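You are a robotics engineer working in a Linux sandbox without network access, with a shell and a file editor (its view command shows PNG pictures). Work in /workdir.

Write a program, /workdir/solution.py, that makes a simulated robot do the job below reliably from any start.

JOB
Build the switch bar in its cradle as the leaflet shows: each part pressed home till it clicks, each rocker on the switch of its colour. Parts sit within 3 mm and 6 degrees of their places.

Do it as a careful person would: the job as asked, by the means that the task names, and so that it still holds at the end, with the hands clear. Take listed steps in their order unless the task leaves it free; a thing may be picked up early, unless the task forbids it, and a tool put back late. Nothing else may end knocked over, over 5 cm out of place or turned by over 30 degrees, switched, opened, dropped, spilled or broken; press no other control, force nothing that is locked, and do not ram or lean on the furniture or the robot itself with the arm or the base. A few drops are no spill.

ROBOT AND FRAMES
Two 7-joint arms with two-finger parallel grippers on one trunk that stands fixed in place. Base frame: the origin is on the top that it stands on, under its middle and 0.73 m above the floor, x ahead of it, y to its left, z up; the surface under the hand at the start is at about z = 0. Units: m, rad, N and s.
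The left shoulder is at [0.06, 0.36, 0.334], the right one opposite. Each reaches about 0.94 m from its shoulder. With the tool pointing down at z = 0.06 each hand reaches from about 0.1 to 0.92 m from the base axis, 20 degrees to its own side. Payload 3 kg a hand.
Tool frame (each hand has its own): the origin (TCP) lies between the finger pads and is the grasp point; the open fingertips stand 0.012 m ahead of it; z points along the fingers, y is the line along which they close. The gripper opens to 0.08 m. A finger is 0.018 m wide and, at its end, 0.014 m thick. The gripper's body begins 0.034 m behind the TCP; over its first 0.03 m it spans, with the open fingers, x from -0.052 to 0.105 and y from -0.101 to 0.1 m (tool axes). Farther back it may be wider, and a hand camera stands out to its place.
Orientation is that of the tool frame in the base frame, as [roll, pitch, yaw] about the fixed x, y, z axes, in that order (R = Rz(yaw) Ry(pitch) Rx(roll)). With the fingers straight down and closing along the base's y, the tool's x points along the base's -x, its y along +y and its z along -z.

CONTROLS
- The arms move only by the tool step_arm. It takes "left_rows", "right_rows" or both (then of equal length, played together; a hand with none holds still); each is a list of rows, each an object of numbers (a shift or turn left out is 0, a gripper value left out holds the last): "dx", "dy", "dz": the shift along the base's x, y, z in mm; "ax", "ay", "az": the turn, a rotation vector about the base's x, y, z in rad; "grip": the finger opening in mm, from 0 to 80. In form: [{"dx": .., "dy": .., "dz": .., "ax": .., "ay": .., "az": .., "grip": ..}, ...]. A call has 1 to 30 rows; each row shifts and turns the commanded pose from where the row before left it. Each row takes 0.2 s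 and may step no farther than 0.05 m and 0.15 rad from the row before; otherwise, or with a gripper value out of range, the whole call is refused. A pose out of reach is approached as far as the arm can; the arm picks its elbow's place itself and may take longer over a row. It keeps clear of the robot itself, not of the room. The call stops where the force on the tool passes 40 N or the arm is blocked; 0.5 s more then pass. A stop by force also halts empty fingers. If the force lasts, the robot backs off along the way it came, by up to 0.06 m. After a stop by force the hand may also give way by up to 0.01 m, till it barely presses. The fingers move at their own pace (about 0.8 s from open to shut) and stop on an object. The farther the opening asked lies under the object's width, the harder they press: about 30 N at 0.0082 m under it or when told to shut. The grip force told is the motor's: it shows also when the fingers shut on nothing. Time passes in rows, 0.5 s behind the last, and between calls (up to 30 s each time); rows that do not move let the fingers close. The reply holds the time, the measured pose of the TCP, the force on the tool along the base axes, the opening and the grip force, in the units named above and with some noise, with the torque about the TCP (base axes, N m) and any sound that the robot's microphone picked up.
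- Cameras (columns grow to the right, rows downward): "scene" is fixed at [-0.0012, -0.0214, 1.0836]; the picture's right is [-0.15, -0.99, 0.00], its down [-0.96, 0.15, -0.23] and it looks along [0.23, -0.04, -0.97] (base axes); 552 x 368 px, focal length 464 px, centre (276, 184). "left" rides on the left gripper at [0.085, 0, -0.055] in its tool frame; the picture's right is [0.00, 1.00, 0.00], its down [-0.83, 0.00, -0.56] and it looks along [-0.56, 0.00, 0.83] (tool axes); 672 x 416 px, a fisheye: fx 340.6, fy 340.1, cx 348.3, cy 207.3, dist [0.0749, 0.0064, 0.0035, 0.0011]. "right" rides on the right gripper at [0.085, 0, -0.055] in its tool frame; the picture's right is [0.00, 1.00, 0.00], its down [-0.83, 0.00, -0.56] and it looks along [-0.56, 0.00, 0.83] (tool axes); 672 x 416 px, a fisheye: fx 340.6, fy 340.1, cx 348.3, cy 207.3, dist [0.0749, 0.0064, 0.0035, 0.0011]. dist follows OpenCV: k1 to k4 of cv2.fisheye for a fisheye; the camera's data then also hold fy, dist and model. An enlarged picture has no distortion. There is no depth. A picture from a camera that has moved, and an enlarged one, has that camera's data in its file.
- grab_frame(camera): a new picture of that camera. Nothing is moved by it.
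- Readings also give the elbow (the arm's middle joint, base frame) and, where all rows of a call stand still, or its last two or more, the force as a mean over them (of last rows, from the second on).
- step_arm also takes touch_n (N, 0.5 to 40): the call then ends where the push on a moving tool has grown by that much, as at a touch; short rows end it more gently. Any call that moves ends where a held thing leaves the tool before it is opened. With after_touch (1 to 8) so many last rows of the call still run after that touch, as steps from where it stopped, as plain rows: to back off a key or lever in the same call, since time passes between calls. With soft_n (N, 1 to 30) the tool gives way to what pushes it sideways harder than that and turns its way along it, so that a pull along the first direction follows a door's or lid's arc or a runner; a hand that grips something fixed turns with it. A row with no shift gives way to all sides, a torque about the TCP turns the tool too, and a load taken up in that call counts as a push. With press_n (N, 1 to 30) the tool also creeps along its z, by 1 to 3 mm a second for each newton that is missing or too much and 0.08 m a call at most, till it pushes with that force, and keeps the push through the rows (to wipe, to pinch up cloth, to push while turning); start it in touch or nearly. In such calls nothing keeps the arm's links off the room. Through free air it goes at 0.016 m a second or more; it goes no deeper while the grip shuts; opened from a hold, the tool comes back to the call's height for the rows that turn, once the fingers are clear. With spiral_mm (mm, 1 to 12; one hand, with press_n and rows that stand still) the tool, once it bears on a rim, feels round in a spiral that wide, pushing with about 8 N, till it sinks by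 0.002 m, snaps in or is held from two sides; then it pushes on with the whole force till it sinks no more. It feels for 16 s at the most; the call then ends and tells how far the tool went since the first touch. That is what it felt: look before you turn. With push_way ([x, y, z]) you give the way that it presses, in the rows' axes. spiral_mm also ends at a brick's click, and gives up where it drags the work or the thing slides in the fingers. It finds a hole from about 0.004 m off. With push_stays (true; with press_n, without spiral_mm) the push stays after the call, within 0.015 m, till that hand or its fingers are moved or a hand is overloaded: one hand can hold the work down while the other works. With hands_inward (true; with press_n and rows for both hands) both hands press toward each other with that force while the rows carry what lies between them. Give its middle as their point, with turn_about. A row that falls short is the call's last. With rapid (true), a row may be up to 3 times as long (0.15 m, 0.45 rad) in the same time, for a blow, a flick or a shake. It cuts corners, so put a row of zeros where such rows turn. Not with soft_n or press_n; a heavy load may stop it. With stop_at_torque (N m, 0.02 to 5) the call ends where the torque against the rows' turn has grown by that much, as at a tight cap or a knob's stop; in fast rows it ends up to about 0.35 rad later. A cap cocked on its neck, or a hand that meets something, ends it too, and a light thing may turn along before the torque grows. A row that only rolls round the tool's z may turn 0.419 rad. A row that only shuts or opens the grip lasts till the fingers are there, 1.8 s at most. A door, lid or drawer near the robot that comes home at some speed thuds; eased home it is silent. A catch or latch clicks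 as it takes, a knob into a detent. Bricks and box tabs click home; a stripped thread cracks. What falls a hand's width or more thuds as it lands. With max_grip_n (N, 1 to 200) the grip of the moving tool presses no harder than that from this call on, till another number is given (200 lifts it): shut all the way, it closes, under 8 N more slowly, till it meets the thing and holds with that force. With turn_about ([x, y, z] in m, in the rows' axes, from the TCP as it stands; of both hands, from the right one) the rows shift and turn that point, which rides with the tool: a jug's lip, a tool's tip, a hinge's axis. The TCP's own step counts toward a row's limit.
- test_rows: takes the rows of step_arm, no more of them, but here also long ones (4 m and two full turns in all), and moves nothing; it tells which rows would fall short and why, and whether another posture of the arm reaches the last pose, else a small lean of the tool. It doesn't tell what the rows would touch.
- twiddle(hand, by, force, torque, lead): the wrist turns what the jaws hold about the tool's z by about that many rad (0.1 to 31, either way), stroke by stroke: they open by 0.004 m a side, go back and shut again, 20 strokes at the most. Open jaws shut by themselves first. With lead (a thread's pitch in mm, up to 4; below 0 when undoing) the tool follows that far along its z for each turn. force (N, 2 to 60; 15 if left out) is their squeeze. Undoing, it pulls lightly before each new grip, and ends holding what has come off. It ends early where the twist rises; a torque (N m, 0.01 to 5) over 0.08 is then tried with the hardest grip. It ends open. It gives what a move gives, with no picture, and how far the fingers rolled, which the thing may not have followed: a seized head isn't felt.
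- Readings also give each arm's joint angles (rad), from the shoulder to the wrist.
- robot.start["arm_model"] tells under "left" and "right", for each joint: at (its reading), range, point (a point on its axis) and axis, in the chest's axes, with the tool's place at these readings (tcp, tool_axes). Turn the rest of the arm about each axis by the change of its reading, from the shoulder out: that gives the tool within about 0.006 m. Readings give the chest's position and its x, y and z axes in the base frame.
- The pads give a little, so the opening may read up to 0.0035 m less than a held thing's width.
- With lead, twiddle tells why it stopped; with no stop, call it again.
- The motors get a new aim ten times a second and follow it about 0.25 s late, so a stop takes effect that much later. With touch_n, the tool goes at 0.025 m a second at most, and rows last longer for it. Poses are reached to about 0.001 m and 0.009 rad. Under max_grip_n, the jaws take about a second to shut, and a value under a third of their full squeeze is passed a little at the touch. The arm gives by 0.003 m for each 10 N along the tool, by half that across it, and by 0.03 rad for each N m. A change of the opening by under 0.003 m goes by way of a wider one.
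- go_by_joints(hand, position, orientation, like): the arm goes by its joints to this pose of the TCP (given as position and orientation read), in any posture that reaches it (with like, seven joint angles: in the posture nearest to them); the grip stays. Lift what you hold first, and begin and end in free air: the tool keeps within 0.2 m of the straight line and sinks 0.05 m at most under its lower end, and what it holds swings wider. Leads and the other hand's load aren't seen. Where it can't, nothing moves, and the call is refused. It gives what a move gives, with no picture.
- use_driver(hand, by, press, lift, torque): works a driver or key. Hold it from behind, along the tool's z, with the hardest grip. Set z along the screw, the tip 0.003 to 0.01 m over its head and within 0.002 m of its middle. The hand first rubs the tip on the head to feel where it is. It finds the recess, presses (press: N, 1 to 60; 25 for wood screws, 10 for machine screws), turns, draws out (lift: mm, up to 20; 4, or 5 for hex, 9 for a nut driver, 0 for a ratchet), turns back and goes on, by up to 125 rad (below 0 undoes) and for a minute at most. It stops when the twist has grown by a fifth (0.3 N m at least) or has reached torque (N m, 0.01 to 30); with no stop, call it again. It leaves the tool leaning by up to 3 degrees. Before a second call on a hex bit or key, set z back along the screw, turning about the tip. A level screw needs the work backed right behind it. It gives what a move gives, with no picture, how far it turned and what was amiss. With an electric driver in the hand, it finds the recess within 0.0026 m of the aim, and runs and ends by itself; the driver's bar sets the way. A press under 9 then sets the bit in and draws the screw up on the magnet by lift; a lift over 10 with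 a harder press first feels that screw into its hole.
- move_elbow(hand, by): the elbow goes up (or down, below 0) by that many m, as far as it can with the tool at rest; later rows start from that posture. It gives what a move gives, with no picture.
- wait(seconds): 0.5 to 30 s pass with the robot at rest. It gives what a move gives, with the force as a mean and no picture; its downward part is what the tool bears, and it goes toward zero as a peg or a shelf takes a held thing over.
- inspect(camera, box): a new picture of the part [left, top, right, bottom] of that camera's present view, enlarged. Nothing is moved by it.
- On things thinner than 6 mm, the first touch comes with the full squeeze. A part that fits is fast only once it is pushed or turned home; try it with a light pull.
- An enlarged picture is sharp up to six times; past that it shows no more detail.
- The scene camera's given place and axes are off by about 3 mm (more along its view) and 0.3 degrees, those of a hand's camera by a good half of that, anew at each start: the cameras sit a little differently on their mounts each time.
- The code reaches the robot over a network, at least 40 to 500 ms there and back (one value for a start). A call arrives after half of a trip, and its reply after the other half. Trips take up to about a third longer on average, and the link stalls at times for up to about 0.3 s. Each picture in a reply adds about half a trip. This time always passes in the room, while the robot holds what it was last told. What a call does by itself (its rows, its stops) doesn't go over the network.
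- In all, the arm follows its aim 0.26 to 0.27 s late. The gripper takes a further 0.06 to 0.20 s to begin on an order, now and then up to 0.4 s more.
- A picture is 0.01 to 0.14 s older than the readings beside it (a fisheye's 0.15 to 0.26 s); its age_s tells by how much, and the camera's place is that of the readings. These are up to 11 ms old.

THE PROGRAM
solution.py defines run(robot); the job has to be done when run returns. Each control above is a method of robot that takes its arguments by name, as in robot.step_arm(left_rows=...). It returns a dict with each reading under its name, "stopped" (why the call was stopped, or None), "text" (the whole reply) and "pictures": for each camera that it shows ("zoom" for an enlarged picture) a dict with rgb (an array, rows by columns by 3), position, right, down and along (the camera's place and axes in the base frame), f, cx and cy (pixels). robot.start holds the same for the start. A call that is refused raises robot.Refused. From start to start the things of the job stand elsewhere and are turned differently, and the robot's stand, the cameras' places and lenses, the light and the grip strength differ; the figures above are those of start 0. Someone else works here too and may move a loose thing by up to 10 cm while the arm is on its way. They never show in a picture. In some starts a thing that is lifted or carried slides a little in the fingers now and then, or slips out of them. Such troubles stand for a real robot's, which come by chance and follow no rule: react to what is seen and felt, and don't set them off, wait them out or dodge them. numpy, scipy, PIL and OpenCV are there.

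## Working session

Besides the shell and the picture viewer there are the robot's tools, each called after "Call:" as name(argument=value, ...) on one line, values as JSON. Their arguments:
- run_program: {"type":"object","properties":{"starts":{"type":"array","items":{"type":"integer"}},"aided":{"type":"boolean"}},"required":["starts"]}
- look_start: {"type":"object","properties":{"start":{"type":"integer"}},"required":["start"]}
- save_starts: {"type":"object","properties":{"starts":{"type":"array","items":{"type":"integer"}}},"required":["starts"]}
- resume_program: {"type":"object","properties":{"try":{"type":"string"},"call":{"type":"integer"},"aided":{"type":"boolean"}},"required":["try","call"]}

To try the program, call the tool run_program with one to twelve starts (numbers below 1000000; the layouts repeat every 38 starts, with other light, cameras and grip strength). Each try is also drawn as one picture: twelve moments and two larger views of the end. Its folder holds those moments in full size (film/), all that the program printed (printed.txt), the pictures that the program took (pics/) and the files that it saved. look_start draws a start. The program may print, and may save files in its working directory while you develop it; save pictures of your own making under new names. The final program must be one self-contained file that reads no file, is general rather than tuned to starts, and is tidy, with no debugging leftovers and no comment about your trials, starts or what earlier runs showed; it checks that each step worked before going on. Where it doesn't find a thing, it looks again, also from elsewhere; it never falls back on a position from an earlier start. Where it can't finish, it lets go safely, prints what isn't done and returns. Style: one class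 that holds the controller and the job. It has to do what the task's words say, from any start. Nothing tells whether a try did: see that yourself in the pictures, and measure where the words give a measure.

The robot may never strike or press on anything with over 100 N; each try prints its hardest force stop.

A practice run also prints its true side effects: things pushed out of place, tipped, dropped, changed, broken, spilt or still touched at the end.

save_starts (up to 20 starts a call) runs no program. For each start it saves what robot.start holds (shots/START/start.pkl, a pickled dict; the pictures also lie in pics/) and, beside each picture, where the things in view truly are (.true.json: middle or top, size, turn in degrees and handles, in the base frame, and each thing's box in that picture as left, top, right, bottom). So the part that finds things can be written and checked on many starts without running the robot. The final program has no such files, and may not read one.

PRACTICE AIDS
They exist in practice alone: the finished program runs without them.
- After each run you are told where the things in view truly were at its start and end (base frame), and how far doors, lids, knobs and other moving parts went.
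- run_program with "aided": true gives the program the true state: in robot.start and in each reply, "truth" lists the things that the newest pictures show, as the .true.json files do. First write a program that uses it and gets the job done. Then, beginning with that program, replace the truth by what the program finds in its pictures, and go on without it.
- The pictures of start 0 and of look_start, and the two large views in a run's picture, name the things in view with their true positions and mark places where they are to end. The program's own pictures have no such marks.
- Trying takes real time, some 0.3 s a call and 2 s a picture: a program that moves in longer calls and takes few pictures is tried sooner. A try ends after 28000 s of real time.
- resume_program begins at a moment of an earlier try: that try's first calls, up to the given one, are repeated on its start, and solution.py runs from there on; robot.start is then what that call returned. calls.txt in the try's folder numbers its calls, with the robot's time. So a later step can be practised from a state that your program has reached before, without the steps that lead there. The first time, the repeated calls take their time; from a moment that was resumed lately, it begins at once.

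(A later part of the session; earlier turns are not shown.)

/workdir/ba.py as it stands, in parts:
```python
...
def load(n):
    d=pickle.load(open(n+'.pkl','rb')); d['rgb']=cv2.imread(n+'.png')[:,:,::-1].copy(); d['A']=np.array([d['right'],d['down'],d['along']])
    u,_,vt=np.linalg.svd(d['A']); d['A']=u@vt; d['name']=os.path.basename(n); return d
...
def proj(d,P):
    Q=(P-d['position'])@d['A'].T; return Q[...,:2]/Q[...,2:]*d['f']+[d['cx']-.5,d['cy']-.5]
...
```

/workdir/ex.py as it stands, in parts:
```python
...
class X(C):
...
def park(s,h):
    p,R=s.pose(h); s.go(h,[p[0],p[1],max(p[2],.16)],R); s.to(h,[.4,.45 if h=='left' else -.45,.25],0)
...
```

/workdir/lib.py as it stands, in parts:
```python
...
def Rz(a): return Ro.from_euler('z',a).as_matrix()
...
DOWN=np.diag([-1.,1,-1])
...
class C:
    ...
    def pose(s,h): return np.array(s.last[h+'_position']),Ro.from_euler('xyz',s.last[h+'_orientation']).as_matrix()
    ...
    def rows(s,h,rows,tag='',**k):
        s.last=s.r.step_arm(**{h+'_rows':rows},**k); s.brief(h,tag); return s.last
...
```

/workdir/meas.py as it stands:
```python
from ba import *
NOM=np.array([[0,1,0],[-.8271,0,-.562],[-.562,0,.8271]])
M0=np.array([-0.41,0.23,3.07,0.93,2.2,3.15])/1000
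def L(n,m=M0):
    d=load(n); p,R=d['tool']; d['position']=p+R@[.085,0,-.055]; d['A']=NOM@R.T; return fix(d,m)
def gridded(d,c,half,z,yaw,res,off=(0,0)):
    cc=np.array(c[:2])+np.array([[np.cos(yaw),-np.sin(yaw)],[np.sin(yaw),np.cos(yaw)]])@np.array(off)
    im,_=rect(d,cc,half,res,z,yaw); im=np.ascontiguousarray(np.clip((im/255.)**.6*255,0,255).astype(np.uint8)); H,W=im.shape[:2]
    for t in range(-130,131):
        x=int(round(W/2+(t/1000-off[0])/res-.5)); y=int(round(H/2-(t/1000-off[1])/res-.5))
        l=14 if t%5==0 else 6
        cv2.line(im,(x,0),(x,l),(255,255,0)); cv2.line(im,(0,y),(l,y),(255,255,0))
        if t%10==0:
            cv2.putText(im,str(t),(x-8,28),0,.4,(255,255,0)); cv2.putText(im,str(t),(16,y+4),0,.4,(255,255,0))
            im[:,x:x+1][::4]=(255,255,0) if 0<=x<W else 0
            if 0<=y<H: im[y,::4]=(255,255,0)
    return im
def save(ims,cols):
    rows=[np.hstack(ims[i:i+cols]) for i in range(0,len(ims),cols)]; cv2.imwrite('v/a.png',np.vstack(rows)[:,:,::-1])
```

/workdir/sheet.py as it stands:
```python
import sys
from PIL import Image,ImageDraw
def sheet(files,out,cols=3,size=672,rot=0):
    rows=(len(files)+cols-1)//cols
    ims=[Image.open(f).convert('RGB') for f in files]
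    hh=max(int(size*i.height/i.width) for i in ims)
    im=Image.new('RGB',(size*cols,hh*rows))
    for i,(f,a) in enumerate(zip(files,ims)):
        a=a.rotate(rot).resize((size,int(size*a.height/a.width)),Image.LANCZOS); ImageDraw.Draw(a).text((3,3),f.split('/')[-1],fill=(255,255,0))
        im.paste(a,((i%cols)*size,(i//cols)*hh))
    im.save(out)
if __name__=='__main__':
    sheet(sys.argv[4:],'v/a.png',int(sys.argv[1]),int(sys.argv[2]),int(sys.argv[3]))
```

Call:
resume_program(try="017_start0", call=329, aided=true)

```text
start 0: the program ran to its end; ended at 739 s after 173 calls; force stops 0; side effects: none; picture: runs/018_start0/film.png
truly, at the start (base frame, m): grey back box middle [0.393, 0.032, 0.013], turned -80.0 degrees; red terminal strip middle [0.37, -0.211, 0.008], turned -70.0 degrees; blue terminal strip middle [0.191, -0.174, 0.008], turned 65.0 degrees; black grid middle [0.487, 0.084, 0.015], turned -90.0 degrees; black pilot module middle [0.224, -0.02, 0.014], turned 85.0 degrees; red switch module middle [0.254, 0.177, 0.013], turned 136.0 degrees; blue switch module middle [0.182, -0.078, 0.013], turned 119.0 degrees; grey dimmer module middle [0.214, 0.031, 0.014], turned 85.0 degrees; white outlet module middle [0.282, 0.128, 0.011], turned -100.0 degrees; white outlet module middle [0.369, 0.183, 0.011], turned -178.0 degrees; white face plate middle [0.488, -0.136, 0.015], turned -90.0 degrees; orange lens middle [0.438, -0.274, 0.007], turned 105.0 degrees; red rocker middle [0.189, -0.254, 0.006], turned 51.0 degrees; blue rocker middle [0.4, -0.293, 0.006], turned 4.0 degrees; cream dimmer knob middle [0.246, -0.413, 0.008], turned 60.0 degrees; switch bar leaflet middle [0.636, -0.06, 0.133], turned -90.0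 degrees
truly, at the end (base frame, m): grey back box middle [0.296, -0.061, 0.021], turned -90.0 degrees; black grid middle [0.296, -0.061, 0.034], turned -90.0 degrees; black pilot module middle [0.296, 0.0, 0.043], turned 90.0 degrees; red switch module middle [0.296, -0.024, 0.042], turned 90.0 degrees; blue switch module middle [0.296, -0.048, 0.042], turned 90.0 degrees; grey dimmer module middle [0.296, -0.073, 0.043], turned 90.0 degrees; white outlet module middle [0.296, -0.097, 0.04], turned -90.0 degrees; white outlet module middle [0.296, -0.12, 0.04], turned -91.0 degrees; white face plate middle [0.296, -0.061, 0.043], turned -90.0 degrees; orange lens middle [0.296, 0.0, 0.057], turned 90.0 degrees; red rocker middle [0.189, -0.254, 0.006], turned 51.0 degrees; blue rocker middle [0.296, -0.048, 0.056], turned 90.0 degrees; cream dimmer knob middle [0.246, -0.413, 0.008], turned 60.0 degrees; yellow bulb middle [0.435, 0.56, 0.041], turned -90.0 degrees; blue fuse middle [0.42, 0.425, 0.014], turned -90.0 degrees; yellow fuse middle [0.42, 0.475, 0.014], turned -90.0 degrees
body; short by 0.003 m and 0.017 rad)"]
 r [ 319.2 -430.   185.3] F [-0.1, -0.1, -0.9] T [-0.02, -0.01, -0.01] w 0.04  ["right hand out of reach, approached as far as the arm can: row 4 (row 4: the arm would meet the robot's body; short by 0.003 m and 0.0 rad)"]
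 r [ 319.2 -430.   185.3] F [-0.9, -0.4, 0.0] T [0.01, 0.0, 0.03] w 0.04  ["right hand out of reach, approached as far as the arm can: row 1 (row 1: the arm would meet the robot's body; short by 0.003 m and 0.0 rad)"]
 r [ 319.2 -430.   185.3] F [-1.0, 0.5, 1.0] T [0.03, 0.0, -0.02] w 0.04  ["right hand out of reach, approached as far as the arm can: row 4 (row 4: the arm would meet the robot's body; short by 0.003 m and 0.0 rad)"]
knob at r [ 319.2 -430.   185.3] F [-1.0, 0.5, 1.0] T [0.03, 0.0, -0.02] w 0.04  ["right hand out of reach, approached as far as the arm can: row 4 (row 4: the arm would meet the robot's body; short by 0.003 m and 0.0 rad)"]
 shut r [ 319.2 -430.1  185.3] F [-0.04, -0.1, -0.18] T [-0.01, 0.0, -0.01] w 0.0  
over r [295.  -72.1 251.1] F [-0.2, 0.4, -0.6] T [-0.02, -0.02, 0.01] w 0.0  
  expect 235.3
   p r [294.3 -71.5 240.8] F [-1.0, 0.0, -0.3] T [0.02, 0.01, -0.02] w 0.0  
   p r [294.5 -72.  239.6] F [-0.07, 0.23, 0.09] T [-0.01, 0.04, 0.02] w 0.0  
   p r [294.5 -72.  239.7] F [0.21, -0.18, -0.2] T [0.01, 0.01, -0.02] w 0.0  
   p r [294.7 -71.8 238.4] F [0.34, 0.08, -0.19] T [0.02, 0.01, -0.01] w 0.0  
   p r [294.5 -71.8 237.1] F [-0.29, -0.02, -0.05] T [0.03, 0.01, 0.01] w 0.0  
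   p r [294.7 -71.8 236.2] F [-0.17, 0.35, -0.31] T [-0.03, -0.03, 0.03] w 0.0  
   p r [294.6 -71.6 234.8] F [-0.23, -0.03, -0.04] T [-0.06, 0.0, 0.0] w 0.0  
   p r [294.7 -71.6 233.8] F [-0.21, 0.22, 0.01] T [0.0, 0.03, 0.04] w 0.0  
   p r [294.9 -71.7 232.8] F [0.01, 0.12, 0.05] T [0.01, -0.01, 0.0] w 0.0  
   p r [294.4 -72.7 231.8] F [0.07, -0.17, 0.0] T [-0.01, -0.01, -0.02] w 0.0  
   p r [294.7 -72.6 230.7] F [-0.26, 0.06, -0.18] T [-0.01, 0.0, 0.0] w 0.0  
   p r [294.4 -72.7 229.7] F [0.23, 0.05, 0.48] T [-0.01, 0.01, 0.01] w 0.0  
   p r [294.9 -71.6 228.6] F [0.0, -0.12, -0.34] T [0.03, 0.01, -0.01] w 0.0  
   p r [294.6 -71.5 227.7] F [0.14, 0.1, 0.1] T [-0.02, 0.01, 0.0] w 0.0  
   p r [294.8 -71.6 226.7] F [-0.11, 0.44, 0.09] T [-0.01, -0.01, 0.01] w 0.0  
 pressed r [294.8 -72.  210.8] F [0.1, 0.3, -0.18] T [0.01, 0.01, 0.03] w 0.0  
open r [294.9 -72.  210.9] F [0.18, 0.08, 0.09] T [0.04, 0.0, 0.0] w 0.03  
  TRUTH [('cream dimmer knob', [0.246, -0.413, 0.008], 60.0, 0)]
```

```bash
cd /workdir; cat runs/018*/printed.txt | cut -c1-150 | grep -v "^ [rl] .*snap" | awk '{ if ($1=="p") { split($0,a,"F \\["); split(a[2],b,"[],]"); if (b[3]+0<1.2 && $0 !~ /heard/) next }; print }' | head -70; tail -2 runs/018*/calls.txt
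```

```text
  TRUTH [('white face plate', [0.488, -0.136, 0.015], -90.0, 0)]
plate at r [ 478.1 -136.7   23.2] F [1.2, -0.1, -0.2] T [0.02, 0.02, 0.02] w 0.08  
 shut r [ 478.2 -136.5   22.8] F [0.1, 0.07, -0.08] T [-0.01, -0.02, 0.0] w 0.0573  
  TRUTH [('white face plate', [0.479, -0.135, 0.015], -91.0, 0)]
[-0.0008 -0.0015  0.0078]
up r [ 429.1 -136.9  125.9] F [0.3, 0.0, -1.2] T [0.01, -0.02, 0.0] w 0.0573  
  TRUTH [('white face plate', [0.43, -0.135, 0.118], -91.0, 0)]
expect [ 0.2947 -0.0616  0.0503]
  TRUTH [('white face plate', [0.295, -0.059, 0.058], -91.0, 0)]
   p r [294.2 -60.5  52.1] F [0.63, 0.07, 1.64] T [0.08, -0.04, 0.25] w 0.0573  
   p r [294.2 -60.8  51.8] F [0.9, 1.01, 2.76] T [0.07, -0.02, 0.25] w 0.0573  
   p r [293.8 -60.5  50.8] F [-0.84, -0.3, 3.31] T [0.09, 0.0, 0.19] w 0.0573  ['heard: snap']
open r [294.  -60.9  49.2] F [-0.32, 0.46, 0.89] T [-0.01, -0.02, 0.04] w 0.0686  
  TRUTH [('white face plate', [0.295, -0.06, 0.043], -91.0, 0)]
  TRUTH [('blue rocker', [0.4, -0.293, 0.006], 4.0, 0)]
blue rocker at r [ 399.4 -293.    14.4] F [0.2, 0.2, 0.4] T [0.0, 0.0, 0.0] w 0.0364  
 shut r [ 399.4 -293.1   14.3] F [0.04, 0.02, -0.01] T [-0.02, -0.03, 0.02] w 0.0274  
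over r [296.1 -47.9  79.3] F [0.1, 0.2, 0.2] T [0.01, 0.0, 0.01] w 0.0274  
  expect 64.4
   p r [295.8 -48.5  64.5] F [-0.87, -0.03, 0.1] T [0.03, -0.04, 0.03] w 0.0274  ['heard: snap']
 pressed r [296.1 -48.4  64.3] F [-4.55, -2.84, 12.37] T [-0.01, 0.09, 0.03] w 0.0274  
open r [296.  -48.4  64.4] F [-0.35, -0.17, 0.19] T [-0.02, -0.02, 0.02] w 0.0382  
  TRUTH [('blue rocker', [0.296, -0.048, 0.056], 90.0, 0)]
  TRUTH [('orange lens', [0.438, -0.274, 0.007], 105.0, 0)]
lens at r [ 438.7 -273.3   14.4] F [0.5, 0.1, 0.2] T [0.0, 0.0, 0.03] w 0.0304  
 shut r [ 438.7 -273.2   14.4] F [-0.24, -0.04, 0.14] T [-0.01, 0.02, -0.02] w 0.015  
over r [296.5   0.8  80.5] F [0.6, 0.7, 0.7] T [0.0, 0.0, 0.03] w 0.015  
  expect 64.4
   p r [295.9   0.1  64.6] F [-0.57, 1.41, 0.16] T [0.05, 0.0, -0.05] w 0.015  ['heard: snap']
 pressed r [295.9   0.3  64.3] F [-1.54, -2.2, 10.47] T [-0.05, 0.02, 0.0] w 0.015  
open r [295.8   0.3  64.4] F [-0.33, 0.0, -0.03] T [0.0, 0.0, 0.03] w 0.026  
  TRUTH [('orange lens', [0.296, 0.0, 0.057], 90.0, 0)]
  TRUTH [('red rocker', [0.189, -0.254, 0.006], 51.0, 0)]
 r [ 326.2 -386.3  208.4] F [0.0, 0.1, 0.3] T [-0.03, -0.01, 0.0] w 0.0401  ["right hand out of reach, approached as far as the arm can: row 4 (row 4:
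 r [ 326.3 -386.4  208.5] F [-0.1, -0.2, 0.6] T [-0.01, 0.04, 0.01] w 0.0401  ["right hand out of reach, approached as far as the arm can: row 1 (row 
 r [ 321.4 -379.5  201. ] F [-0.5, -0.4, 0.7] T [-0.03, 0.03, 0.0] w 0.0401  ["right hand out of reach, approached as far as the arm can: row 4 (row 4
 r [ 321.5 -379.5  201.1] F [0.0, -0.3, 0.2] T [0.01, 0.0, 0.02] w 0.0401  ["right hand out of reach, approached as far as the arm can: row 1 (row 1: 
 r [ 321.5 -379.5  201.1] F [-0.5, -0.4, 0.0] T [-0.03, 0.02, -0.01] w 0.0401  ["right hand out of reach, approached as far as the arm can: row 1 (row
 r [ 321.5 -379.5  201.1] F [0.0, 0.1, 0.5] T [0.0, -0.01, 0.04] w 0.0401  ["right hand out of reach, approached as far as the arm can: row 1 (row 1: 
 r [ 321.4 -379.6  201.2] F [-0.4, -0.5, 0.4] T [-0.01, -0.03, -0.01] w 0.0401  ["right hand out of reach, approached as far as the arm can: row 2 (ro
 r [ 321.4 -379.6  201.1] F [0.4, -0.6, 0.1] T [0.02, 0.01, 0.0] w 0.0401  ["right hand out of reach, approached as far as the arm can: row 2 (row 2: 
red rocker at r [ 321.4 -379.6  201.1] F [0.4, -0.6, 0.1] T [0.02, 0.01, 0.0] w 0.0401  ["right hand out of reach, approached as far as the arm can: r
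 shut r [ 321.4 -379.6  201.1] F [-0.14, 0.01, 0.19] T [-0.01, -0.03, 0.01] w 0.0001  
over r [296.  -22.6 267.6] F [1.1, 0.3, 0.0] T [0.0, 0.03, -0.02] w 0.0001  
  expect 251.1
 pressed r [295.7 -23.7 226. ] F [-0.04, 0.05, -0.36] T [0.02, 0.01, 0.04] w 0.0001  
open r [295.8 -23.7 226. ] F [-0.1, -0.08, 0.11] T [-0.01, 0.01, 0.01] w 0.0378  
  TRUTH [('red rocker', [0.189, -0.254, 0.006], 51.0, 0)]
  TRUTH [('cream dimmer knob', [0.246, -0.413, 0.008], 60.0, 0)]
 r [ 320.3 -430.5  187.7] F [0.8, 0.3, -0.4] T [0.02, -0.03, -0.05] w 0.04  ["right hand out of reach, approached as far as the arm can: row 5 (row 5:
 r [ 320.5 -430.5  187.8] F [0.1, -0.2, 0.3] T [-0.01, -0.01, -0.02] w 0.04  ["right hand out of reach, approached as far as the arm can: row 1 (row 1
 r [ 320.5 -430.5  187.8] F [-0.1, -0.2, 0.1] T [-0.01, 0.01, 0.02] w 0.04  ["right hand out of reach, approached as far as the arm can: row 1 (row 1:
 r [ 320.5 -430.5  187.8] F [-0.2, -0.4, 0.8] T [-0.01, 0.0, 0.01] w 0.04  ["right hand out of reach, approached as far as the arm can: row 1 (row 1: 
 r [ 319.2 -430.   185.3] F [-0.1, -0.1, -0.9] T [-0.02, -0.01, -0.01] w 0.04  ["right hand out of reach, approached as far as the arm can: row 4 (row
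 r [ 319.2 -430.   185.3] F [-0.9, -0.4, 0.0] T [0.01, 0.0, 0.03] w 0.04  ["right hand out of reach, approached as far as the arm can: row 1 (row 1: t
 r [ 319.2 -430.   185.3] F [-1.0, 0.5, 1.0] T [0.03, 0.0, -0.02] w 0.04  ["right hand out of reach, approached as far as the arm can: row 4 (row 4: t
knob at r [ 319.2 -430.   185.3] F [-1.0, 0.5, 1.0] T [0.03, 0.0, -0.02] w 0.04  ["right hand out of reach, approached as far as the arm can: row 4 (r
 shut r [ 319.2 -430.1  185.3] F [-0.04, -0.1, -0.18] T [-0.01, 0.0, -0.01] w 0.0  
over r [295.  -72.1 251.1] F [-0.2, 0.4, -0.6] T [-0.02, -0.02, 0.01] w 0.0  
  expect 235.3
 pressed r [294.8 -72.  210.8] F [0.1, 0.3, -0.18] T [0.01, 0.01, 0.03] w 0.0  
open r [294.9 -72.  210.9] F [0.18, 0.08, 0.09] T [0.04, 0.0, 0.0] w 0.03  
  TRUTH [('cream dimmer knob', [0.246, -0.413, 0.008], 60.0, 0)]
501 738.9 s step_arm
502 739.1 s grab_frame
```

```bash
cd /workdir; cat > lay.py <<'E'
import json,glob,pickle,numpy as np
def layout(i):
    T={}
    fs=glob.glob(f'runs/0*_start{i+38}/s?.pkl')
    for f in fs:
        t=pickle.load(open(f,'rb'))['truth']; t=t['things'] if isinstance(t,dict) else t
        for x in t: T[(x['name'],tuple(x['centre']))]=x
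    return list(T.values())
PARTS=('back box','terminal','black grid','module','face plate','orange lens','rocker','dimmer knob')
def ispart(x): return any(p in x['name'] for p in PARTS)
if __name__=='__main__':
    for i in range(38):
        L=layout(i); P=[x for x in L if ispart(x)]; o=[]
        for x in P:
            c=np.array(x['centre'][:2]); rr=np.hypot(*(c-[.06,-.36])); rl=np.hypot(*(c-[.06,.36]))
            if not(.28<rr<.78) and not(.28<rl<.66) : o.append(f"{x['name'].split()[-1] if 'module' not in x['name'] else x['name'][:12]}({c[0]:.3f},{c[1]:.3f},{x['yaw']:.0f}) r{rr:.2f} l{rl:.2f}")
        lf=[x for x in L if x['name']=='switch bar leaflet'][0]; g=[x for x in L if x['name']=='white face plate'][0]
        print(i,len(P),'gap %.3f'%(lf['centre'][0]-lf['size'][1]/2-g['centre'][0]),lf['yaw'],g['yaw'],'|'.join(o))
E
python3 lay.py; python3 -c "
import pickle;d=pickle.load(open('shots/0/start.pkl','rb'));print(d['arm_model']['right'])"
```

```text
0 15 gap 0.051 -90.0 -90.0 knob(0.247,-0.413,60) r0.19 l0.80
1 15 gap 0.058 -91.0 -90.0 
2 15 gap 0.069 -90.0 -90.0 
3 15 gap 0.061 -89.0 -92.0 
4 15 gap 0.049 -90.0 -90.0 
5 15 gap 0.051 -91.0 -90.0 strip(0.279,-0.318,9) r0.22 l0.71
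6 15 gap 0.061 -90.0 -89.0 
7 15 gap 0.056 -89.0 -90.0 lens(0.273,-0.273,-3) r0.23 l0.67
8 15 gap 0.059 -91.0 -92.0 strip(0.312,-0.283,-58) r0.26 l0.69
9 15 gap 0.057 -89.0 -90.0 lens(0.204,-0.340,71) r0.15 l0.71|rocker(0.329,-0.322,139) r0.27 l0.73
10 15 gap 0.055 -89.0 -89.0 lens(0.274,-0.271,51) r0.23 l0.67
11 15 gap 0.056 -91.0 -90.0 strip(0.258,-0.372,-76) r0.20 l0.76
12 15 gap 0.051 -90.0 -90.0 
13 15 gap 0.055 -91.0 -90.0 
14 15 gap 0.048 -90.0 -90.0 rocker(0.190,-0.370,17) r0.13 l0.74|knob(0.282,-0.266,-98) r0.24 l0.66
15 15 gap 0.051 -90.0 -89.0 
16 15 gap 0.052 -90.0 -90.0 strip(0.301,-0.328,-146) r0.24 l0.73|lens(0.292,-0.440,179) r0.25 l0.83
17 15 gap 0.070 -89.0 -92.0 strip(0.324,-0.330,73) r0.27 l0.74|lens(0.287,-0.422,-32) r0.24 l0.81|rocker(0.212,-0.327,-60) r0.16 l0.70
18 15 gap 0.065 -89.0 -90.0 strip(0.171,-0.308,-100) r0.12 l0.68|strip(0.228,-0.489,-121) r0.21 l0.87
19 15 gap 0.059 -90.0 -92.0 rocker(0.318,-0.410,-112) r0.26 l0.81
20 15 gap 0.054 -90.0 -89.0 
21 15 gap 0.057 -91.0 -89.0 
22 15 gap 0.052 -89.0 -90.0 strip(0.334,-0.328,-118) r0.28 l0.74
23 15 gap 0.049 -90.0 -90.0 strip(0.243,-0.303,169) r0.19 l0.69
24 15 gap 0.056 -90.0 -90.0 
25 15 gap 0.058 -90.0 -90.0 rocker(0.286,-0.345,123) r0.23 l0.74
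26 15 gap 0.051 -90.0 -89.0 
27 15 gap 0.059 -90.0 -90.0 rocker(0.269,-0.267,22) r0.23 l0.66
28 15 gap 0.065 -91.0 -91.0 
29 15 gap 0.054 -90.0 -89.0 
30 15 gap 0.053 -90.0 -91.0 rocker(0.295,-0.324,110) r0.24 l0.72|knob(0.202,-0.296,87) r0.16 l0.67
31 15 gap 0.057 -91.0 -90.0 strip(0.263,-0.391,146) r0.21 l0.78|strip(0.247,-0.280,-118) r0.20 l0.67
32 15 gap 0.049 -90.0 -90.0 strip(0.230,-0.290,-167) r0.18 l0.67
33 15 gap 0.067 -90.0 -92.0 rocker(0.309,-0.372,94) r0.25 l0.77
34 15 gap 0.049 -90.0 -90.0 knob(0.265,-0.271,-64) r0.22 l0.66
35 15 gap 0.058 -90.0 -90.0 
36 15 gap 0.057 -91.0 -90.0 
37 15 gap 0.058 -89.0 -92.0 
{'at': [0.2426, -0.18815, 0.10594, 2.35724, 0.02391, 0.9718, 0.33318], 'range': [[-2.86234, 2.86234], [-1.72788, 1.72788], [-2.86234, 2.86234], [0.10472, 3.03687], [-2.86234, 2.86234], [-0.57596, 3.12414], [-3.64774, 2.07694]], 'point': [[0.06, -0.36, 0.0], [0.06, -0.36, 0.0], [0.0026, -0.3742, 0.3105], [0.0787, -0.3464, 0.3258], [0.4217, -0.2256, 0.1774], [0.4217, -0.2256, 0.1774], [0.5049, -0.1968, 0.0704]], 'axis': [[0.0, 0.0, 1.0], [-0.2403, 0.9707, 0.0], [-0.1816, -0.045, 0.9823], [-0.3398, 0.9403, -0.0198], [0.7805, 0.2701, -0.5638], [-0.3271, 0.945, 0.0], [0.0, 0.0, -1.0]], 'slides': [False, False, False, False, False, False, False], 'tcp': [0.5049, -0.1968, -0.0296], 'tool_axes': [[-1.0, 0.0, 0.0], [0.0, 1.0, 0.0], [0.0, 0.0, -1.0]]}
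```

```bash
cd /workdir; cat >> ex.py <<'E'
def test(s,h,*poses):
    p0,R0=s.pose(h); rows=[]
    for p,R in poses:
        d=(np.array(p)-p0)*1000; w=Ro.from_matrix(R@R0.T).as_rotvec(); rows.append(dict(dx=d[0],dy=d[1],dz=d[2],ax=w[0],ay=w[1],az=w[2])); p0,R0=np.array(p),R
    return s.r.test_rows(**{h+'_rows':rows})
X.test=test
E
cat > solution.py <<'E'
import sys; sys.path.insert(0,'/workdir')
from ex import *
def run(robot):
    c=X(robot); c.park('left'); c.park('right'); h='right'; first=True; seen=set()
    for az in (-40,10):
      for r in (.12,.16,.2,.23,.26):
        o=[]
        for yaw in (-90,-45,0,45,90,135,180):
            a=np.radians(az); p=[.06+r*np.cos(a),-.36+r*np.sin(a),.0135]; R=Rz(a+np.radians(yaw))@DOWN
            t0=time.time(); t=c.test(h,([.06+.35*np.cos(a),-.36+.35*np.sin(a),.1],Rz(a+np.radians(yaw/2))@DOWN),(p,R))
            if first: print({k:v for k,v in t.items() if k!='truth'},time.time()-t0); first=False
            x=t['text']; k='ok' if 'short' not in x else 'POST' if 'another posture' in x else 'lean'+x.split('turned by')[1].split(']')[0] if 'turned by' in x else 'no'
            if k[:4] not in seen: seen.add(k[:4]); print('##',x)
            o.append(k)
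        print(az,r,o)
E
```

```text
(no output)
```

Call:
run_program(starts=[0], aided=true)

```text
start 0: the program ran to its end; ended at 20 s after 74 calls; force stops 0; side effects: none; picture: runs/019_start0/film.png
truly, at the start (base frame, m): grey back box middle [0.393, 0.032, 0.013], turned -80.0 degrees; red terminal strip middle [0.37, -0.211, 0.008], turned -70.0 degrees; blue terminal strip middle [0.191, -0.174, 0.008], turned 65.0 degrees; black grid middle [0.487, 0.084, 0.015], turned -90.0 degrees; black pilot module middle [0.224, -0.02, 0.014], turned 85.0 degrees; red switch module middle [0.254, 0.177, 0.013], turned 136.0 degrees; blue switch module middle [0.182, -0.078, 0.013], turned 119.0 degrees; grey dimmer module middle [0.214, 0.031, 0.014], turned 85.0 degrees; white outlet module middle [0.282, 0.128, 0.011], turned -100.0 degrees; white outlet module middle [0.369, 0.183, 0.011], turned -178.0 degrees; white face plate middle [0.488, -0.136, 0.015], turned -90.0 degrees; orange lens middle [0.438, -0.274, 0.007], turned 105.0 degrees; red rocker middle [0.189, -0.254, 0.006], turned 51.0 degrees; blue rocker middle [0.4, -0.293, 0.006], turned 4.0 degrees; cream dimmer knob middle [0.246, -0.413, 0.008], turned 60.0 degrees; switch bar leaflet middle [0.636, -0.06, 0.133], turned -90.0 degrees
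truly, at the end (base frame, m): grey back box middle [0.393, 0.032, 0.013], turned -80.0 degrees; red terminal strip middle [0.37, -0.211, 0.008], turned -70.0 degrees; blue terminal strip middle [0.191, -0.174, 0.008], turned 65.0 degrees; black grid middle [0.487, 0.084, 0.015], turned -90.0 degrees; black pilot module middle [0.224, -0.02, 0.014], turned 85.0 degrees; red switch module middle [0.254, 0.177, 0.013], turned 136.0 degrees; blue switch module middle [0.182, -0.078, 0.013], turned 119.0 degrees; grey dimmer module middle [0.214, 0.031, 0.014], turned 85.0 degrees; white outlet module middle [0.282, 0.128, 0.011], turned -100.0 degrees; white outlet module middle [0.369, 0.183, 0.011], turned -178.0 degrees; white face plate middle [0.488, -0.136, 0.015], turned -90.0 degrees; orange lens middle [0.438, -0.274, 0.007], turned 105.0 degrees; red rocker middle [0.189, -0.254, 0.006], turned 51.0 degrees; blue rocker middle [0.4, -0.293, 0.006], turned 4.0 degrees; cream dimmer knob middle [0.246, -0.413, 0.008], turned 60.0 degrees; yellow bulb middle [0.435, 0.56, 0.041], turned -90.0 degrees
{'stopped': None, 'text': 'right hand would fall short: row 2 (row 2: joint 4 at its end (1 is at the shoulder); short by 0.118 m and 0.384 rad; no clear posture reaches the last pose from here)', 'right hand would fall short': 'row 2 (row 2: joint 4 at its end (1 is at the shoulder); short by 0.118 m and 0.384 rad; no clear posture reaches the last pose from here)', 'pictures': {}} 1.5277330875396729
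## right hand would fall short: row 2 (row 2: joint 4 at its end (1 is at the shoulder); short by 0.118 m and 0.384 rad; no clear posture reaches the last pose from here)
## right hand would fall short: row 2 (row 2: joint 4 at its end (1 is at the shoulder); short by 0.112 m and 0.716 rad; no clear posture reaches the last pose from here; it does with the tool turned by [0.332, 0.401, 0.0] rad about the base axes)
-40 0.12 ['no', 'no', 'no', 'no', 'no', 'no', 'lean [0.332, 0.401, 0.0']
## right hand would fall short: row 2 (row 2: joint 4, 7 at its end (1 is at the shoulder); short by 0.018 m and 0.105 rad; another posture of the arm reaches the last pose)
-40 0.16 ['no', 'lean [-0.017, 0.262, 0.0', 'lean [0.332, 0.401, 0.0', 'lean [-0.017, 0.262, 0.0', 'no', 'POST', 'POST']
## every row is in reach
-40 0.2 ['ok', 'ok', 'lean [-0.017, 0.262, 0.0', 'ok', 'ok', 'ok', 'POST']
-40 0.23 ['ok', 'ok', 'ok', 'ok', 'ok', 'ok', 'POST']
-40 0.26 ['ok', 'ok', 'ok', 'ok', 'ok', 'ok', 'ok']
10 0.12 ['no', 'no', 'no', 'no', 'no', 'no', 'no']
10 0.16 ['no', 'lean [-0.209, 0.157, 0.0', 'no', 'lean [-0.209, 0.157, 0.0', 'no', 'lean [-0.209, 0.157, 0.0', 'POST']
10 0.2 ['lean [-0.052, 0.262, 0.0', 'ok', 'lean [-0.209, 0.157, 0.0', 'ok', 'lean [-0.209, 0.157, 0.0', 'ok', 'POST']
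10 0.23 ['ok', 'ok', 'ok', 'ok', 'ok', 'ok', 'POST']
10 0.26 ['ok', 'ok', 'ok', 'ok', 'ok', 'ok', 'ok']
```

```bash
cd /workdir; cat runs/019*/printed.txt | cut -c1-500 | head -8
```

```text
{'stopped': None, 'text': 'right hand would fall short: row 2 (row 2: joint 4 at its end (1 is at the shoulder); short by 0.118 m and 0.384 rad; no clear posture reaches the last pose from here)', 'right hand would fall short': 'row 2 (row 2: joint 4 at its end (1 is at the shoulder); short by 0.118 m and 0.384 rad; no clear posture reaches the last pose from here)', 'pictures': {}} 1.5277330875396729
## right hand would fall short: row 2 (row 2: joint 4 at its end (1 is at the shoulder); short by 0.118 m and 0.384 rad; no clear posture reaches the last pose from here)
## right hand would fall short: row 2 (row 2: joint 4 at its end (1 is at the shoulder); short by 0.112 m and 0.716 rad; no clear posture reaches the last pose from here; it does with the tool turned by [0.332, 0.401, 0.0] rad about the base axes)
-40 0.12 ['no', 'no', 'no', 'no', 'no', 'no', 'lean [0.332, 0.401, 0.0']
## right hand would fall short: row 2 (row 2: joint 4, 7 at its end (1 is at the shoulder); short by 0.018 m and 0.105 rad; another posture of the arm reaches the last pose)
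-40 0.16 ['no', 'lean [-0.017, 0.262, 0.0', 'lean [0.332, 0.401, 0.0', 'lean [-0.017, 0.262, 0.0', 'no', 'POST', 'POST']
## every row is in reach
-40 0.2 ['ok', 'ok', 'lean [-0.017, 0.262, 0.0', 'ok', 'ok', 'ok', 'POST']
```

```bash
cd /workdir; python3 sheet.py 4 440 180 runs/017_start0/{outlet1_shut,outlet1_over,lens0_shut,plate_shut}.png runs/018_start0/{lens0,blue_rocker0}_{hover,shut,over,after}.png
```

```text
(no output)
```

View /workdir/v/a.png

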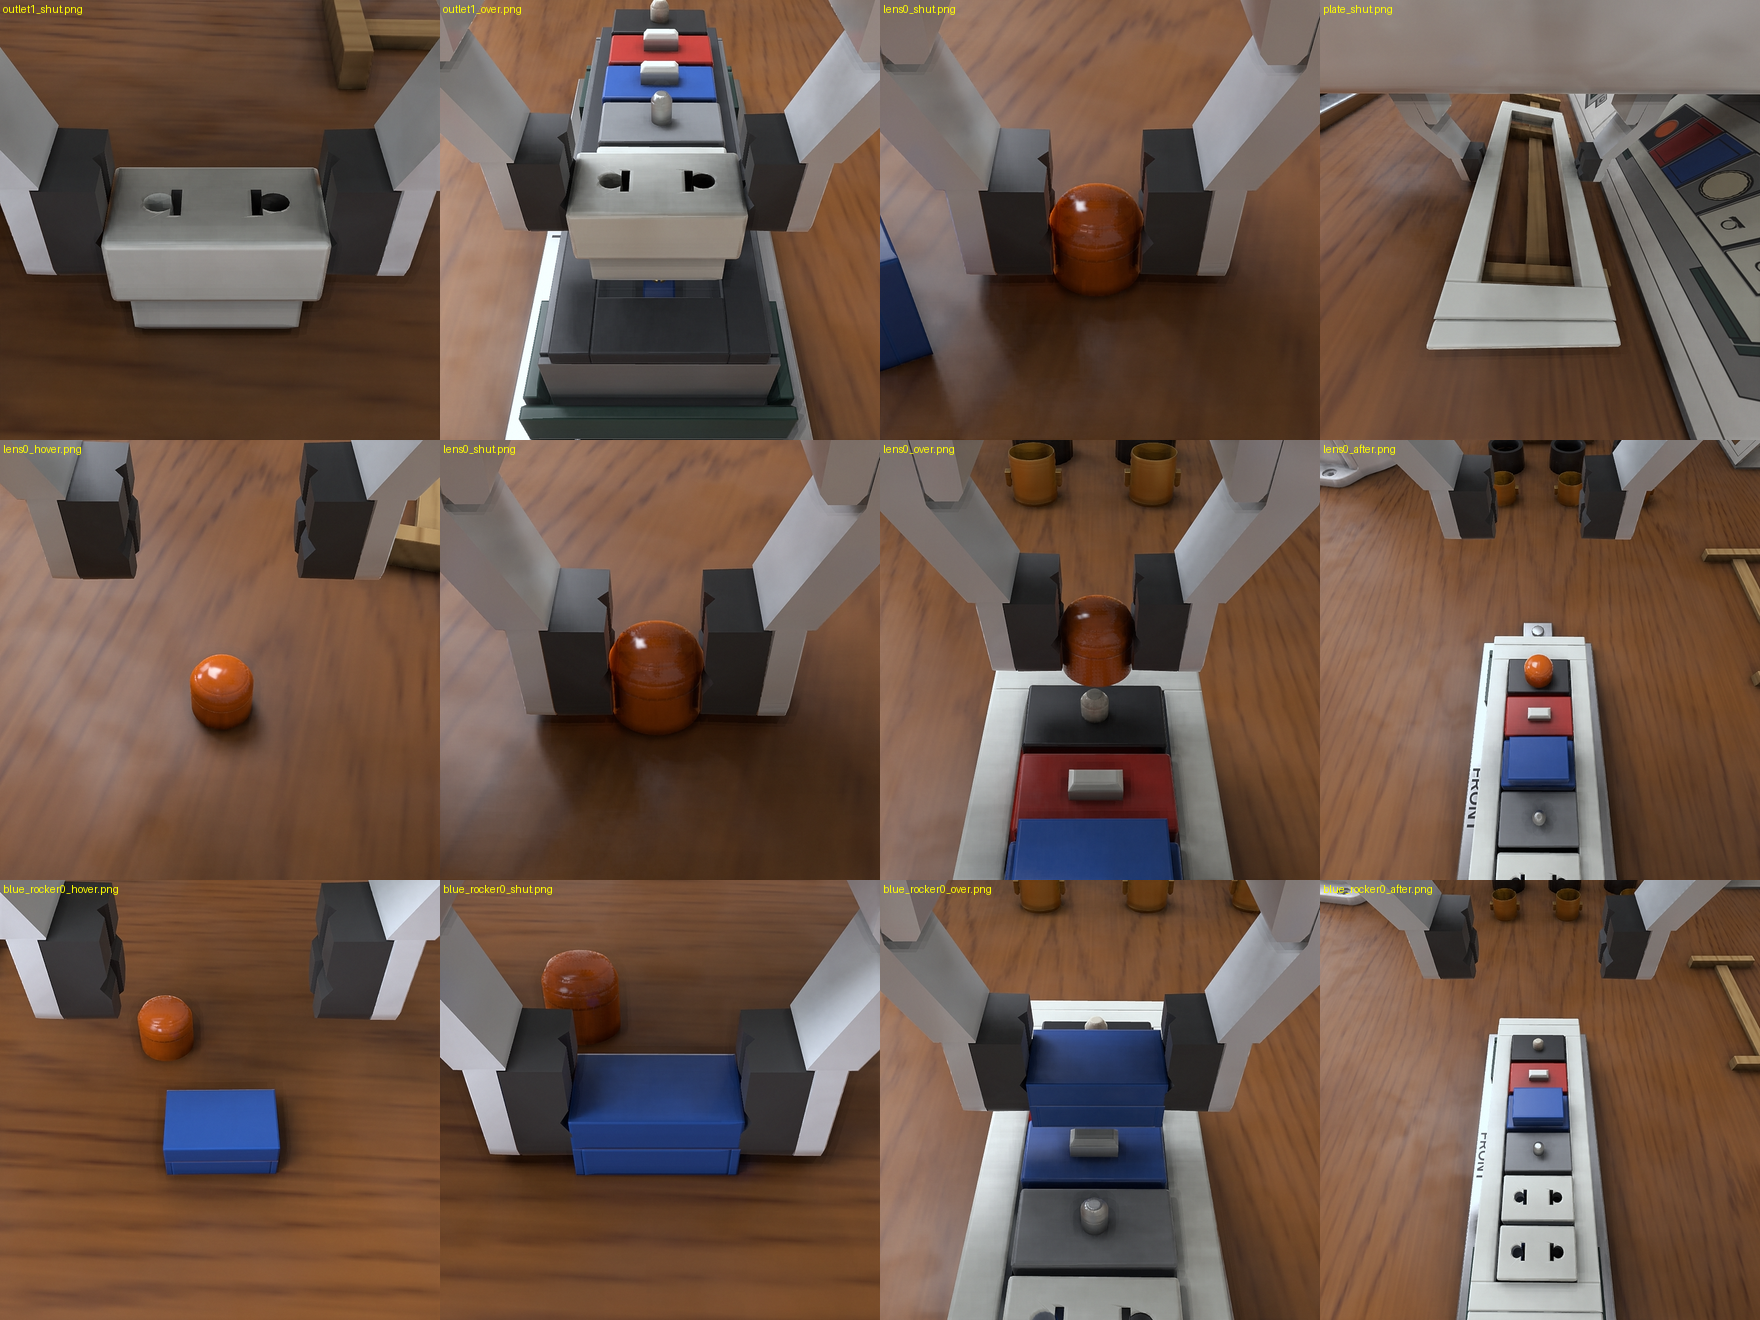

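```bash
cd /workdir; cat > col.py <<'E'
from ba import *
import collections
def things(d):
    t=d['truth']; return t['things'] if isinstance(t,dict) else t
def feat(rgb):
    l=np.log(rgb.astype(np.float32)+6); return np.stack([l[...,0]-l[...,1],l[...,2]-l[...,1],l.mean(-1)],-1)
S={'red terminal strip':[(x,0,15) for x in(-18,-6,6,18)],'blue terminal strip':[(x,0,15) for x in(-18,-6,6,18)],'black grid':[(x,y,19) for x in(-40,0,40) for y in(-20,20)],'white face plate':[(x,y,19) for x in(-40,0,40) for y in(-24,24)],
 'grey back box':[(x,y,3) for x in(-40,0,40) for y in(-12,12)],'orange lens':[(2,0,12),(-2,0,12),(0,2,12),(0,-2,12)],'cream dimmer knob':[(0,0,15),(3,3,15),(-3,-3,15)],'red rocker':[(0,0,11),(3,5,11),(-3,-5,11)],'blue rocker':[(0,0,11),(3,5,11),(-3,-5,11)]}
for n in('black pilot module','red switch module','blue switch module','grey dimmer module','white outlet module'): S[n]=[(x,y,21) for x in(-7,7) for y in(-13,13)]
if __name__=='__main__':
  D=collections.defaultdict(list); W=[]
  for f in sorted(glob.glob('runs/0*/s?.pkl')):
    d=load(f[:-4]); F=feat(cv2.GaussianBlur(d['rgb'],(0,0),.8)); m=(F[...,0]>.2)&(F[...,0]<.9)&(F[...,1]<-.1)&(F[...,1]>-.9); w=np.median(F[m],0); W.append(np.r_[w,m.mean()])
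    for t in things(d):
        if t['name'] in S:
            a=np.radians(t['yaw']); R=np.array([[np.cos(a),-np.sin(a),0],[np.sin(a),np.cos(a),0],[0,0,1]]); u=proj(d,np.array(S[t['name']])@R.T/1000+[*t['centre'][:2],0]).round().astype(int)
            if u.min()>20 and u.max()<650 and u[:,1].max()<560:
                c=proj(d,np.array(t['centre'])).astype(int); sl=np.s_[max(0,c[1]-60):c[1]+60,max(0,c[0]-60):c[0]+60]
                D[t['name']].append(np.r_[np.median(F[u[:,1],u[:,0]],0),w,np.median(F[sl][m[sl]][:,2])])
  W=np.array(W); print('wood',np.percentile(W,[0,5,50,95,100],0).T.round(2))
  for n,v in D.items():
    v=np.array(v); p=lambda x:np.percentile(x,[0,5,50,95,100]).round(2)
    print(f'{n:20s}',len(v),'a',p(v[:,0]),'b',p(v[:,1]),'dL',p(v[:,2]-v[:,6]),'| corr',np.corrcoef(v[:,0],v[:,3])[0,1].round(2),np.corrcoef(v[:,1],v[:,4])[0,1].round(2))
E
python3 col.py
```

```text
wood [[ 0.36  0.39  0.45  0.51  0.53]
 [-0.54 -0.49 -0.41 -0.34 -0.27]
 [ 4.11  4.28  4.52  4.74  5.16]
 [ 0.41  0.49  0.76  0.88  0.94]]
red terminal strip   56 a [0.37 0.68 0.9  1.1  1.16] b [-0.44 -0.23 -0.13 -0.05 -0.  ] dL [0.01 0.06 0.16 0.28 0.38] | corr 0.49 0.41
orange lens          61 a [0.12 0.44 0.61 0.78 0.79] b [-0.99 -0.94 -0.56 -0.39 -0.33] dL [-0.06  0.06  0.25  0.39  0.44] | corr 0.41 0.29
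blue rocker          62 a [-0.45 -0.35 -0.23 -0.07  0.02] b [0.21 0.32 0.43 0.52 0.57] dL [0.12 0.19 0.26 0.37 0.38] | corr 0.03 -0.01
blue terminal strip  53 a [-0.39 -0.35 -0.19 -0.07 -0.01] b [0.19 0.26 0.4  0.5  0.57] dL [0.19 0.21 0.29 0.41 0.48] | corr -0.11 -0.19
red rocker           65 a [0.44 0.69 0.94 1.14 1.2 ] b [-0.28 -0.19 -0.12 -0.06  0.  ] dL [-0.01  0.02  0.13  0.27  0.28] | corr 0.46 0.48
cream dimmer knob    71 a [0.   0.   0.07 0.14 0.15] b [-0.23 -0.22 -0.14 -0.06  0.  ] dL [0.54 0.69 0.79 0.9  0.96] | corr 0.48 0.56
black pilot module   56 a [-0.01  0.01  0.07  0.14  0.16] b [-0.11 -0.09 -0.03  0.02  0.04] dL [-0.35 -0.28 -0.14  0.07  0.14] | corr 0.64 0.6
blue switch module   55 a [-0.4  -0.34 -0.23 -0.11 -0.09] b [0.26 0.33 0.44 0.52 0.58] dL [0.17 0.23 0.3  0.39 0.49] | corr 0.32 0.25
grey dimmer module   57 a [0.   0.02 0.05 0.11 0.2 ] b [-0.13 -0.09 -0.04  0.01  0.06] dL [0.35 0.48 0.55 0.65 0.74] | corr 0.83 0.7
white outlet module  116 a [-0.03  0.    0.04  0.1   0.14] b [-0.18 -0.13 -0.07 -0.02  0.  ] dL [0.51 0.84 0.95 1.06 1.09] | corr 0.51 0.57
grey back box        41 a [0.01 0.02 0.06 0.13 0.14] b [-0.1  -0.1  -0.04  0.01  0.06] dL [0.4  0.44 0.54 0.68 0.78] | corr 0.78 0.58
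black grid           56 a [-0.01  0.01  0.06  0.12  0.16] b [-0.11 -0.08 -0.02  0.03  0.08] dL [0.11 0.13 0.2  0.28 0.32] | corr 0.88 0.79
white face plate     44 a [-0.02  0.    0.05  0.1   0.12] b [-0.15 -0.12 -0.07 -0.01  0.  ] dL [0.59 0.97 1.07 1.27 1.3 ] | corr 0.71 0.57
red switch module    55 a [0.63 0.68 0.91 1.19 1.3 ] b [-0.23 -0.19 -0.12 -0.03  0.06] dL [-0.04  0.07  0.2   0.29  0.32] | corr 0.41 0.77
```

```bash
cd /workdir; cat > t1.py <<'E'
from col import *
out=[]
for name,r in(('orange lens',26),('cream dimmer knob',26),('black pilot module',40),('grey dimmer module',40),('red rocker',32)):
  ims=[]
  for f in sorted(glob.glob('runs/0*/s?.pkl')):
    d=load(f[:-4])
    for t in things(d):
        if t['name']==name:
            c=proj(d,np.array(t['centre'])).astype(int)
            if c.min()>r and c[0]<672-r and c[1]<600: ims.append(cv2.resize(d['rgb'][c[1]-r:c[1]+r,c[0]-r:c[0]+r],(90,90),interpolation=cv2.INTER_CUBIC))
  n=60 if 'lens' in name else 40
  ims=(ims+ims)[:n]; out+=[np.hstack(ims[i:i+20]) for i in range(0,n,20)]
cv2.imwrite('v/a.png',np.vstack(out)[:,:,::-1])
E
python3 t1.py
```

```text
(no output)
```

View /workdir/v/a.png

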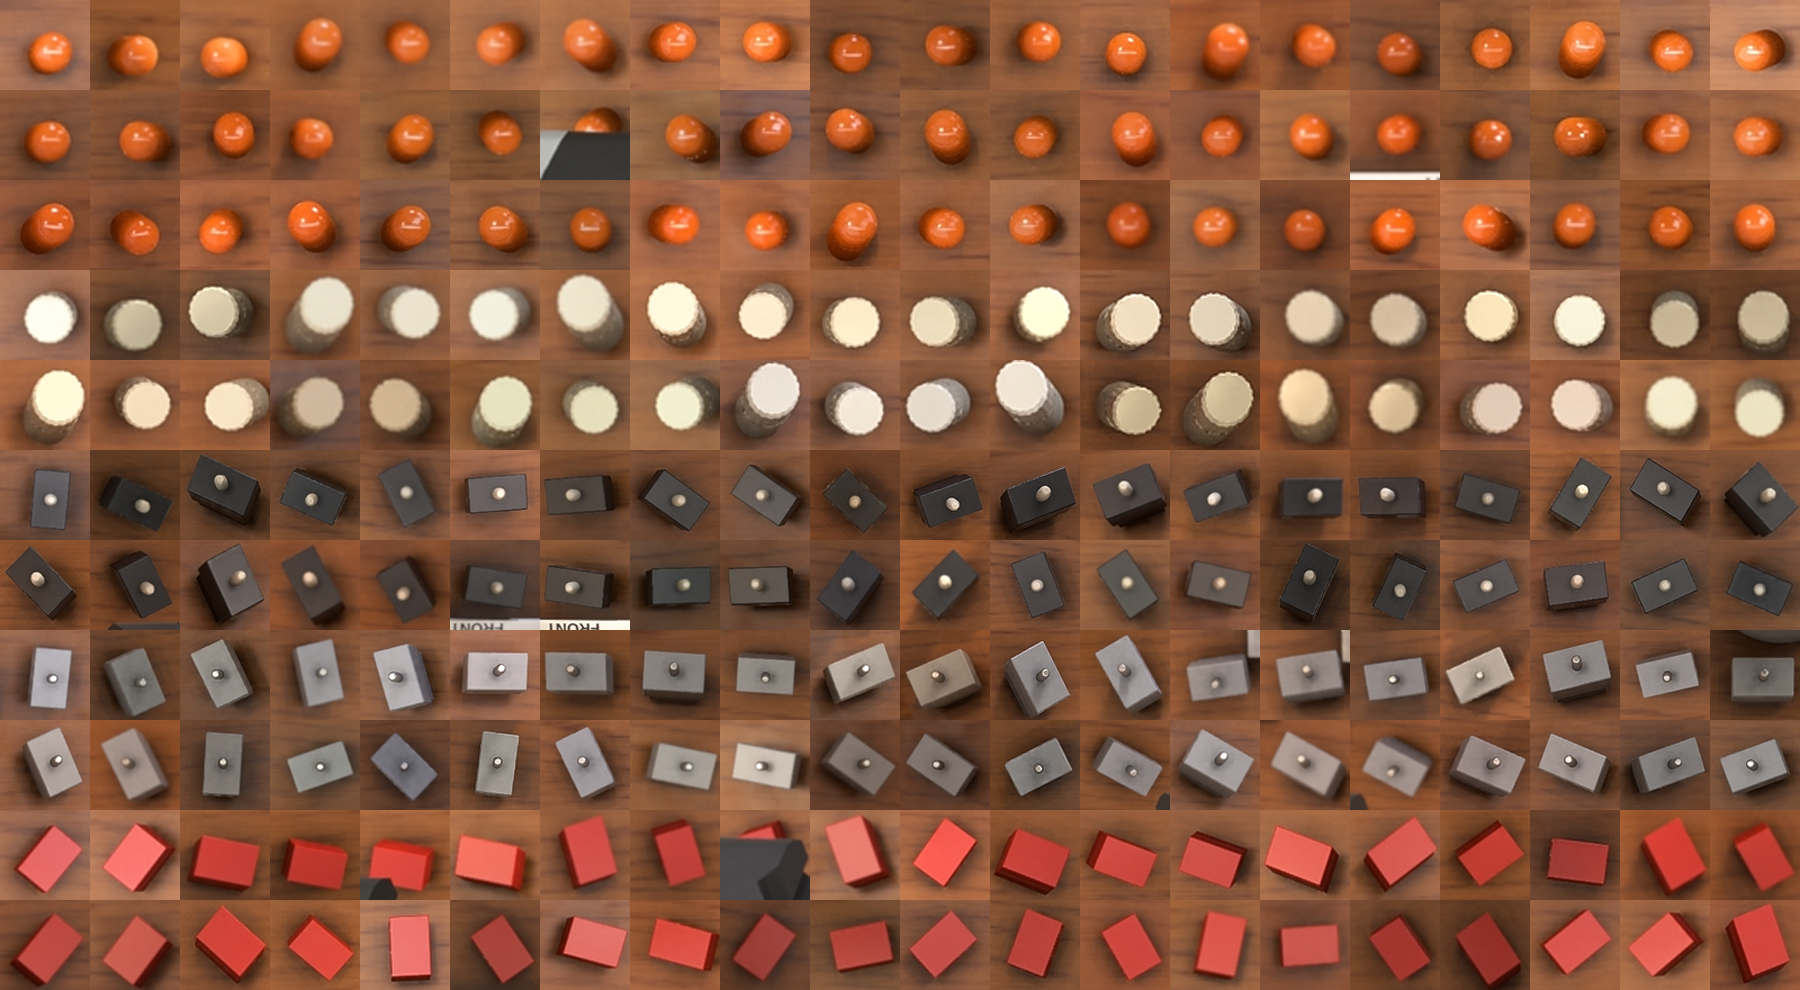

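```bash
cd /workdir; cat > t1.py <<'E'
from meas import *
ims=[]
for n,X in (('runs/018_start0/lens0_shut',9),('runs/018_start0/blue_rocker0_after',9)):
    d=L(n); p,R=d['tool']; res=.1
    a,b=np.meshgrid(np.arange(-10,65,res),np.arange(-45,20,res)); P=np.stack([a*0+X,a,b],-1)/1000@R.T+p
    u=proj(d,P).astype(np.float32); im=cv2.remap(d['rgb'],u[...,0],u[...,1],1); im=np.ascontiguousarray(((im/255.)**.6*255).astype(np.uint8))
    for t in range(-10,65,5):
        x=int((t+10)/res); im[::5,x]=(255,255,0); cv2.putText(im,str(t),(x,12),0,.4,(255,255,0))
    for t in range(-45,20,5):
        y=int((t+45)/res); im[y,::5]=(255,255,0); cv2.putText(im,str(t),(0,y),0,.4,(255,255,0))
    ims.append(im)
save(ims,2)
E
python3 t1.py
```

```text
(no output)
```

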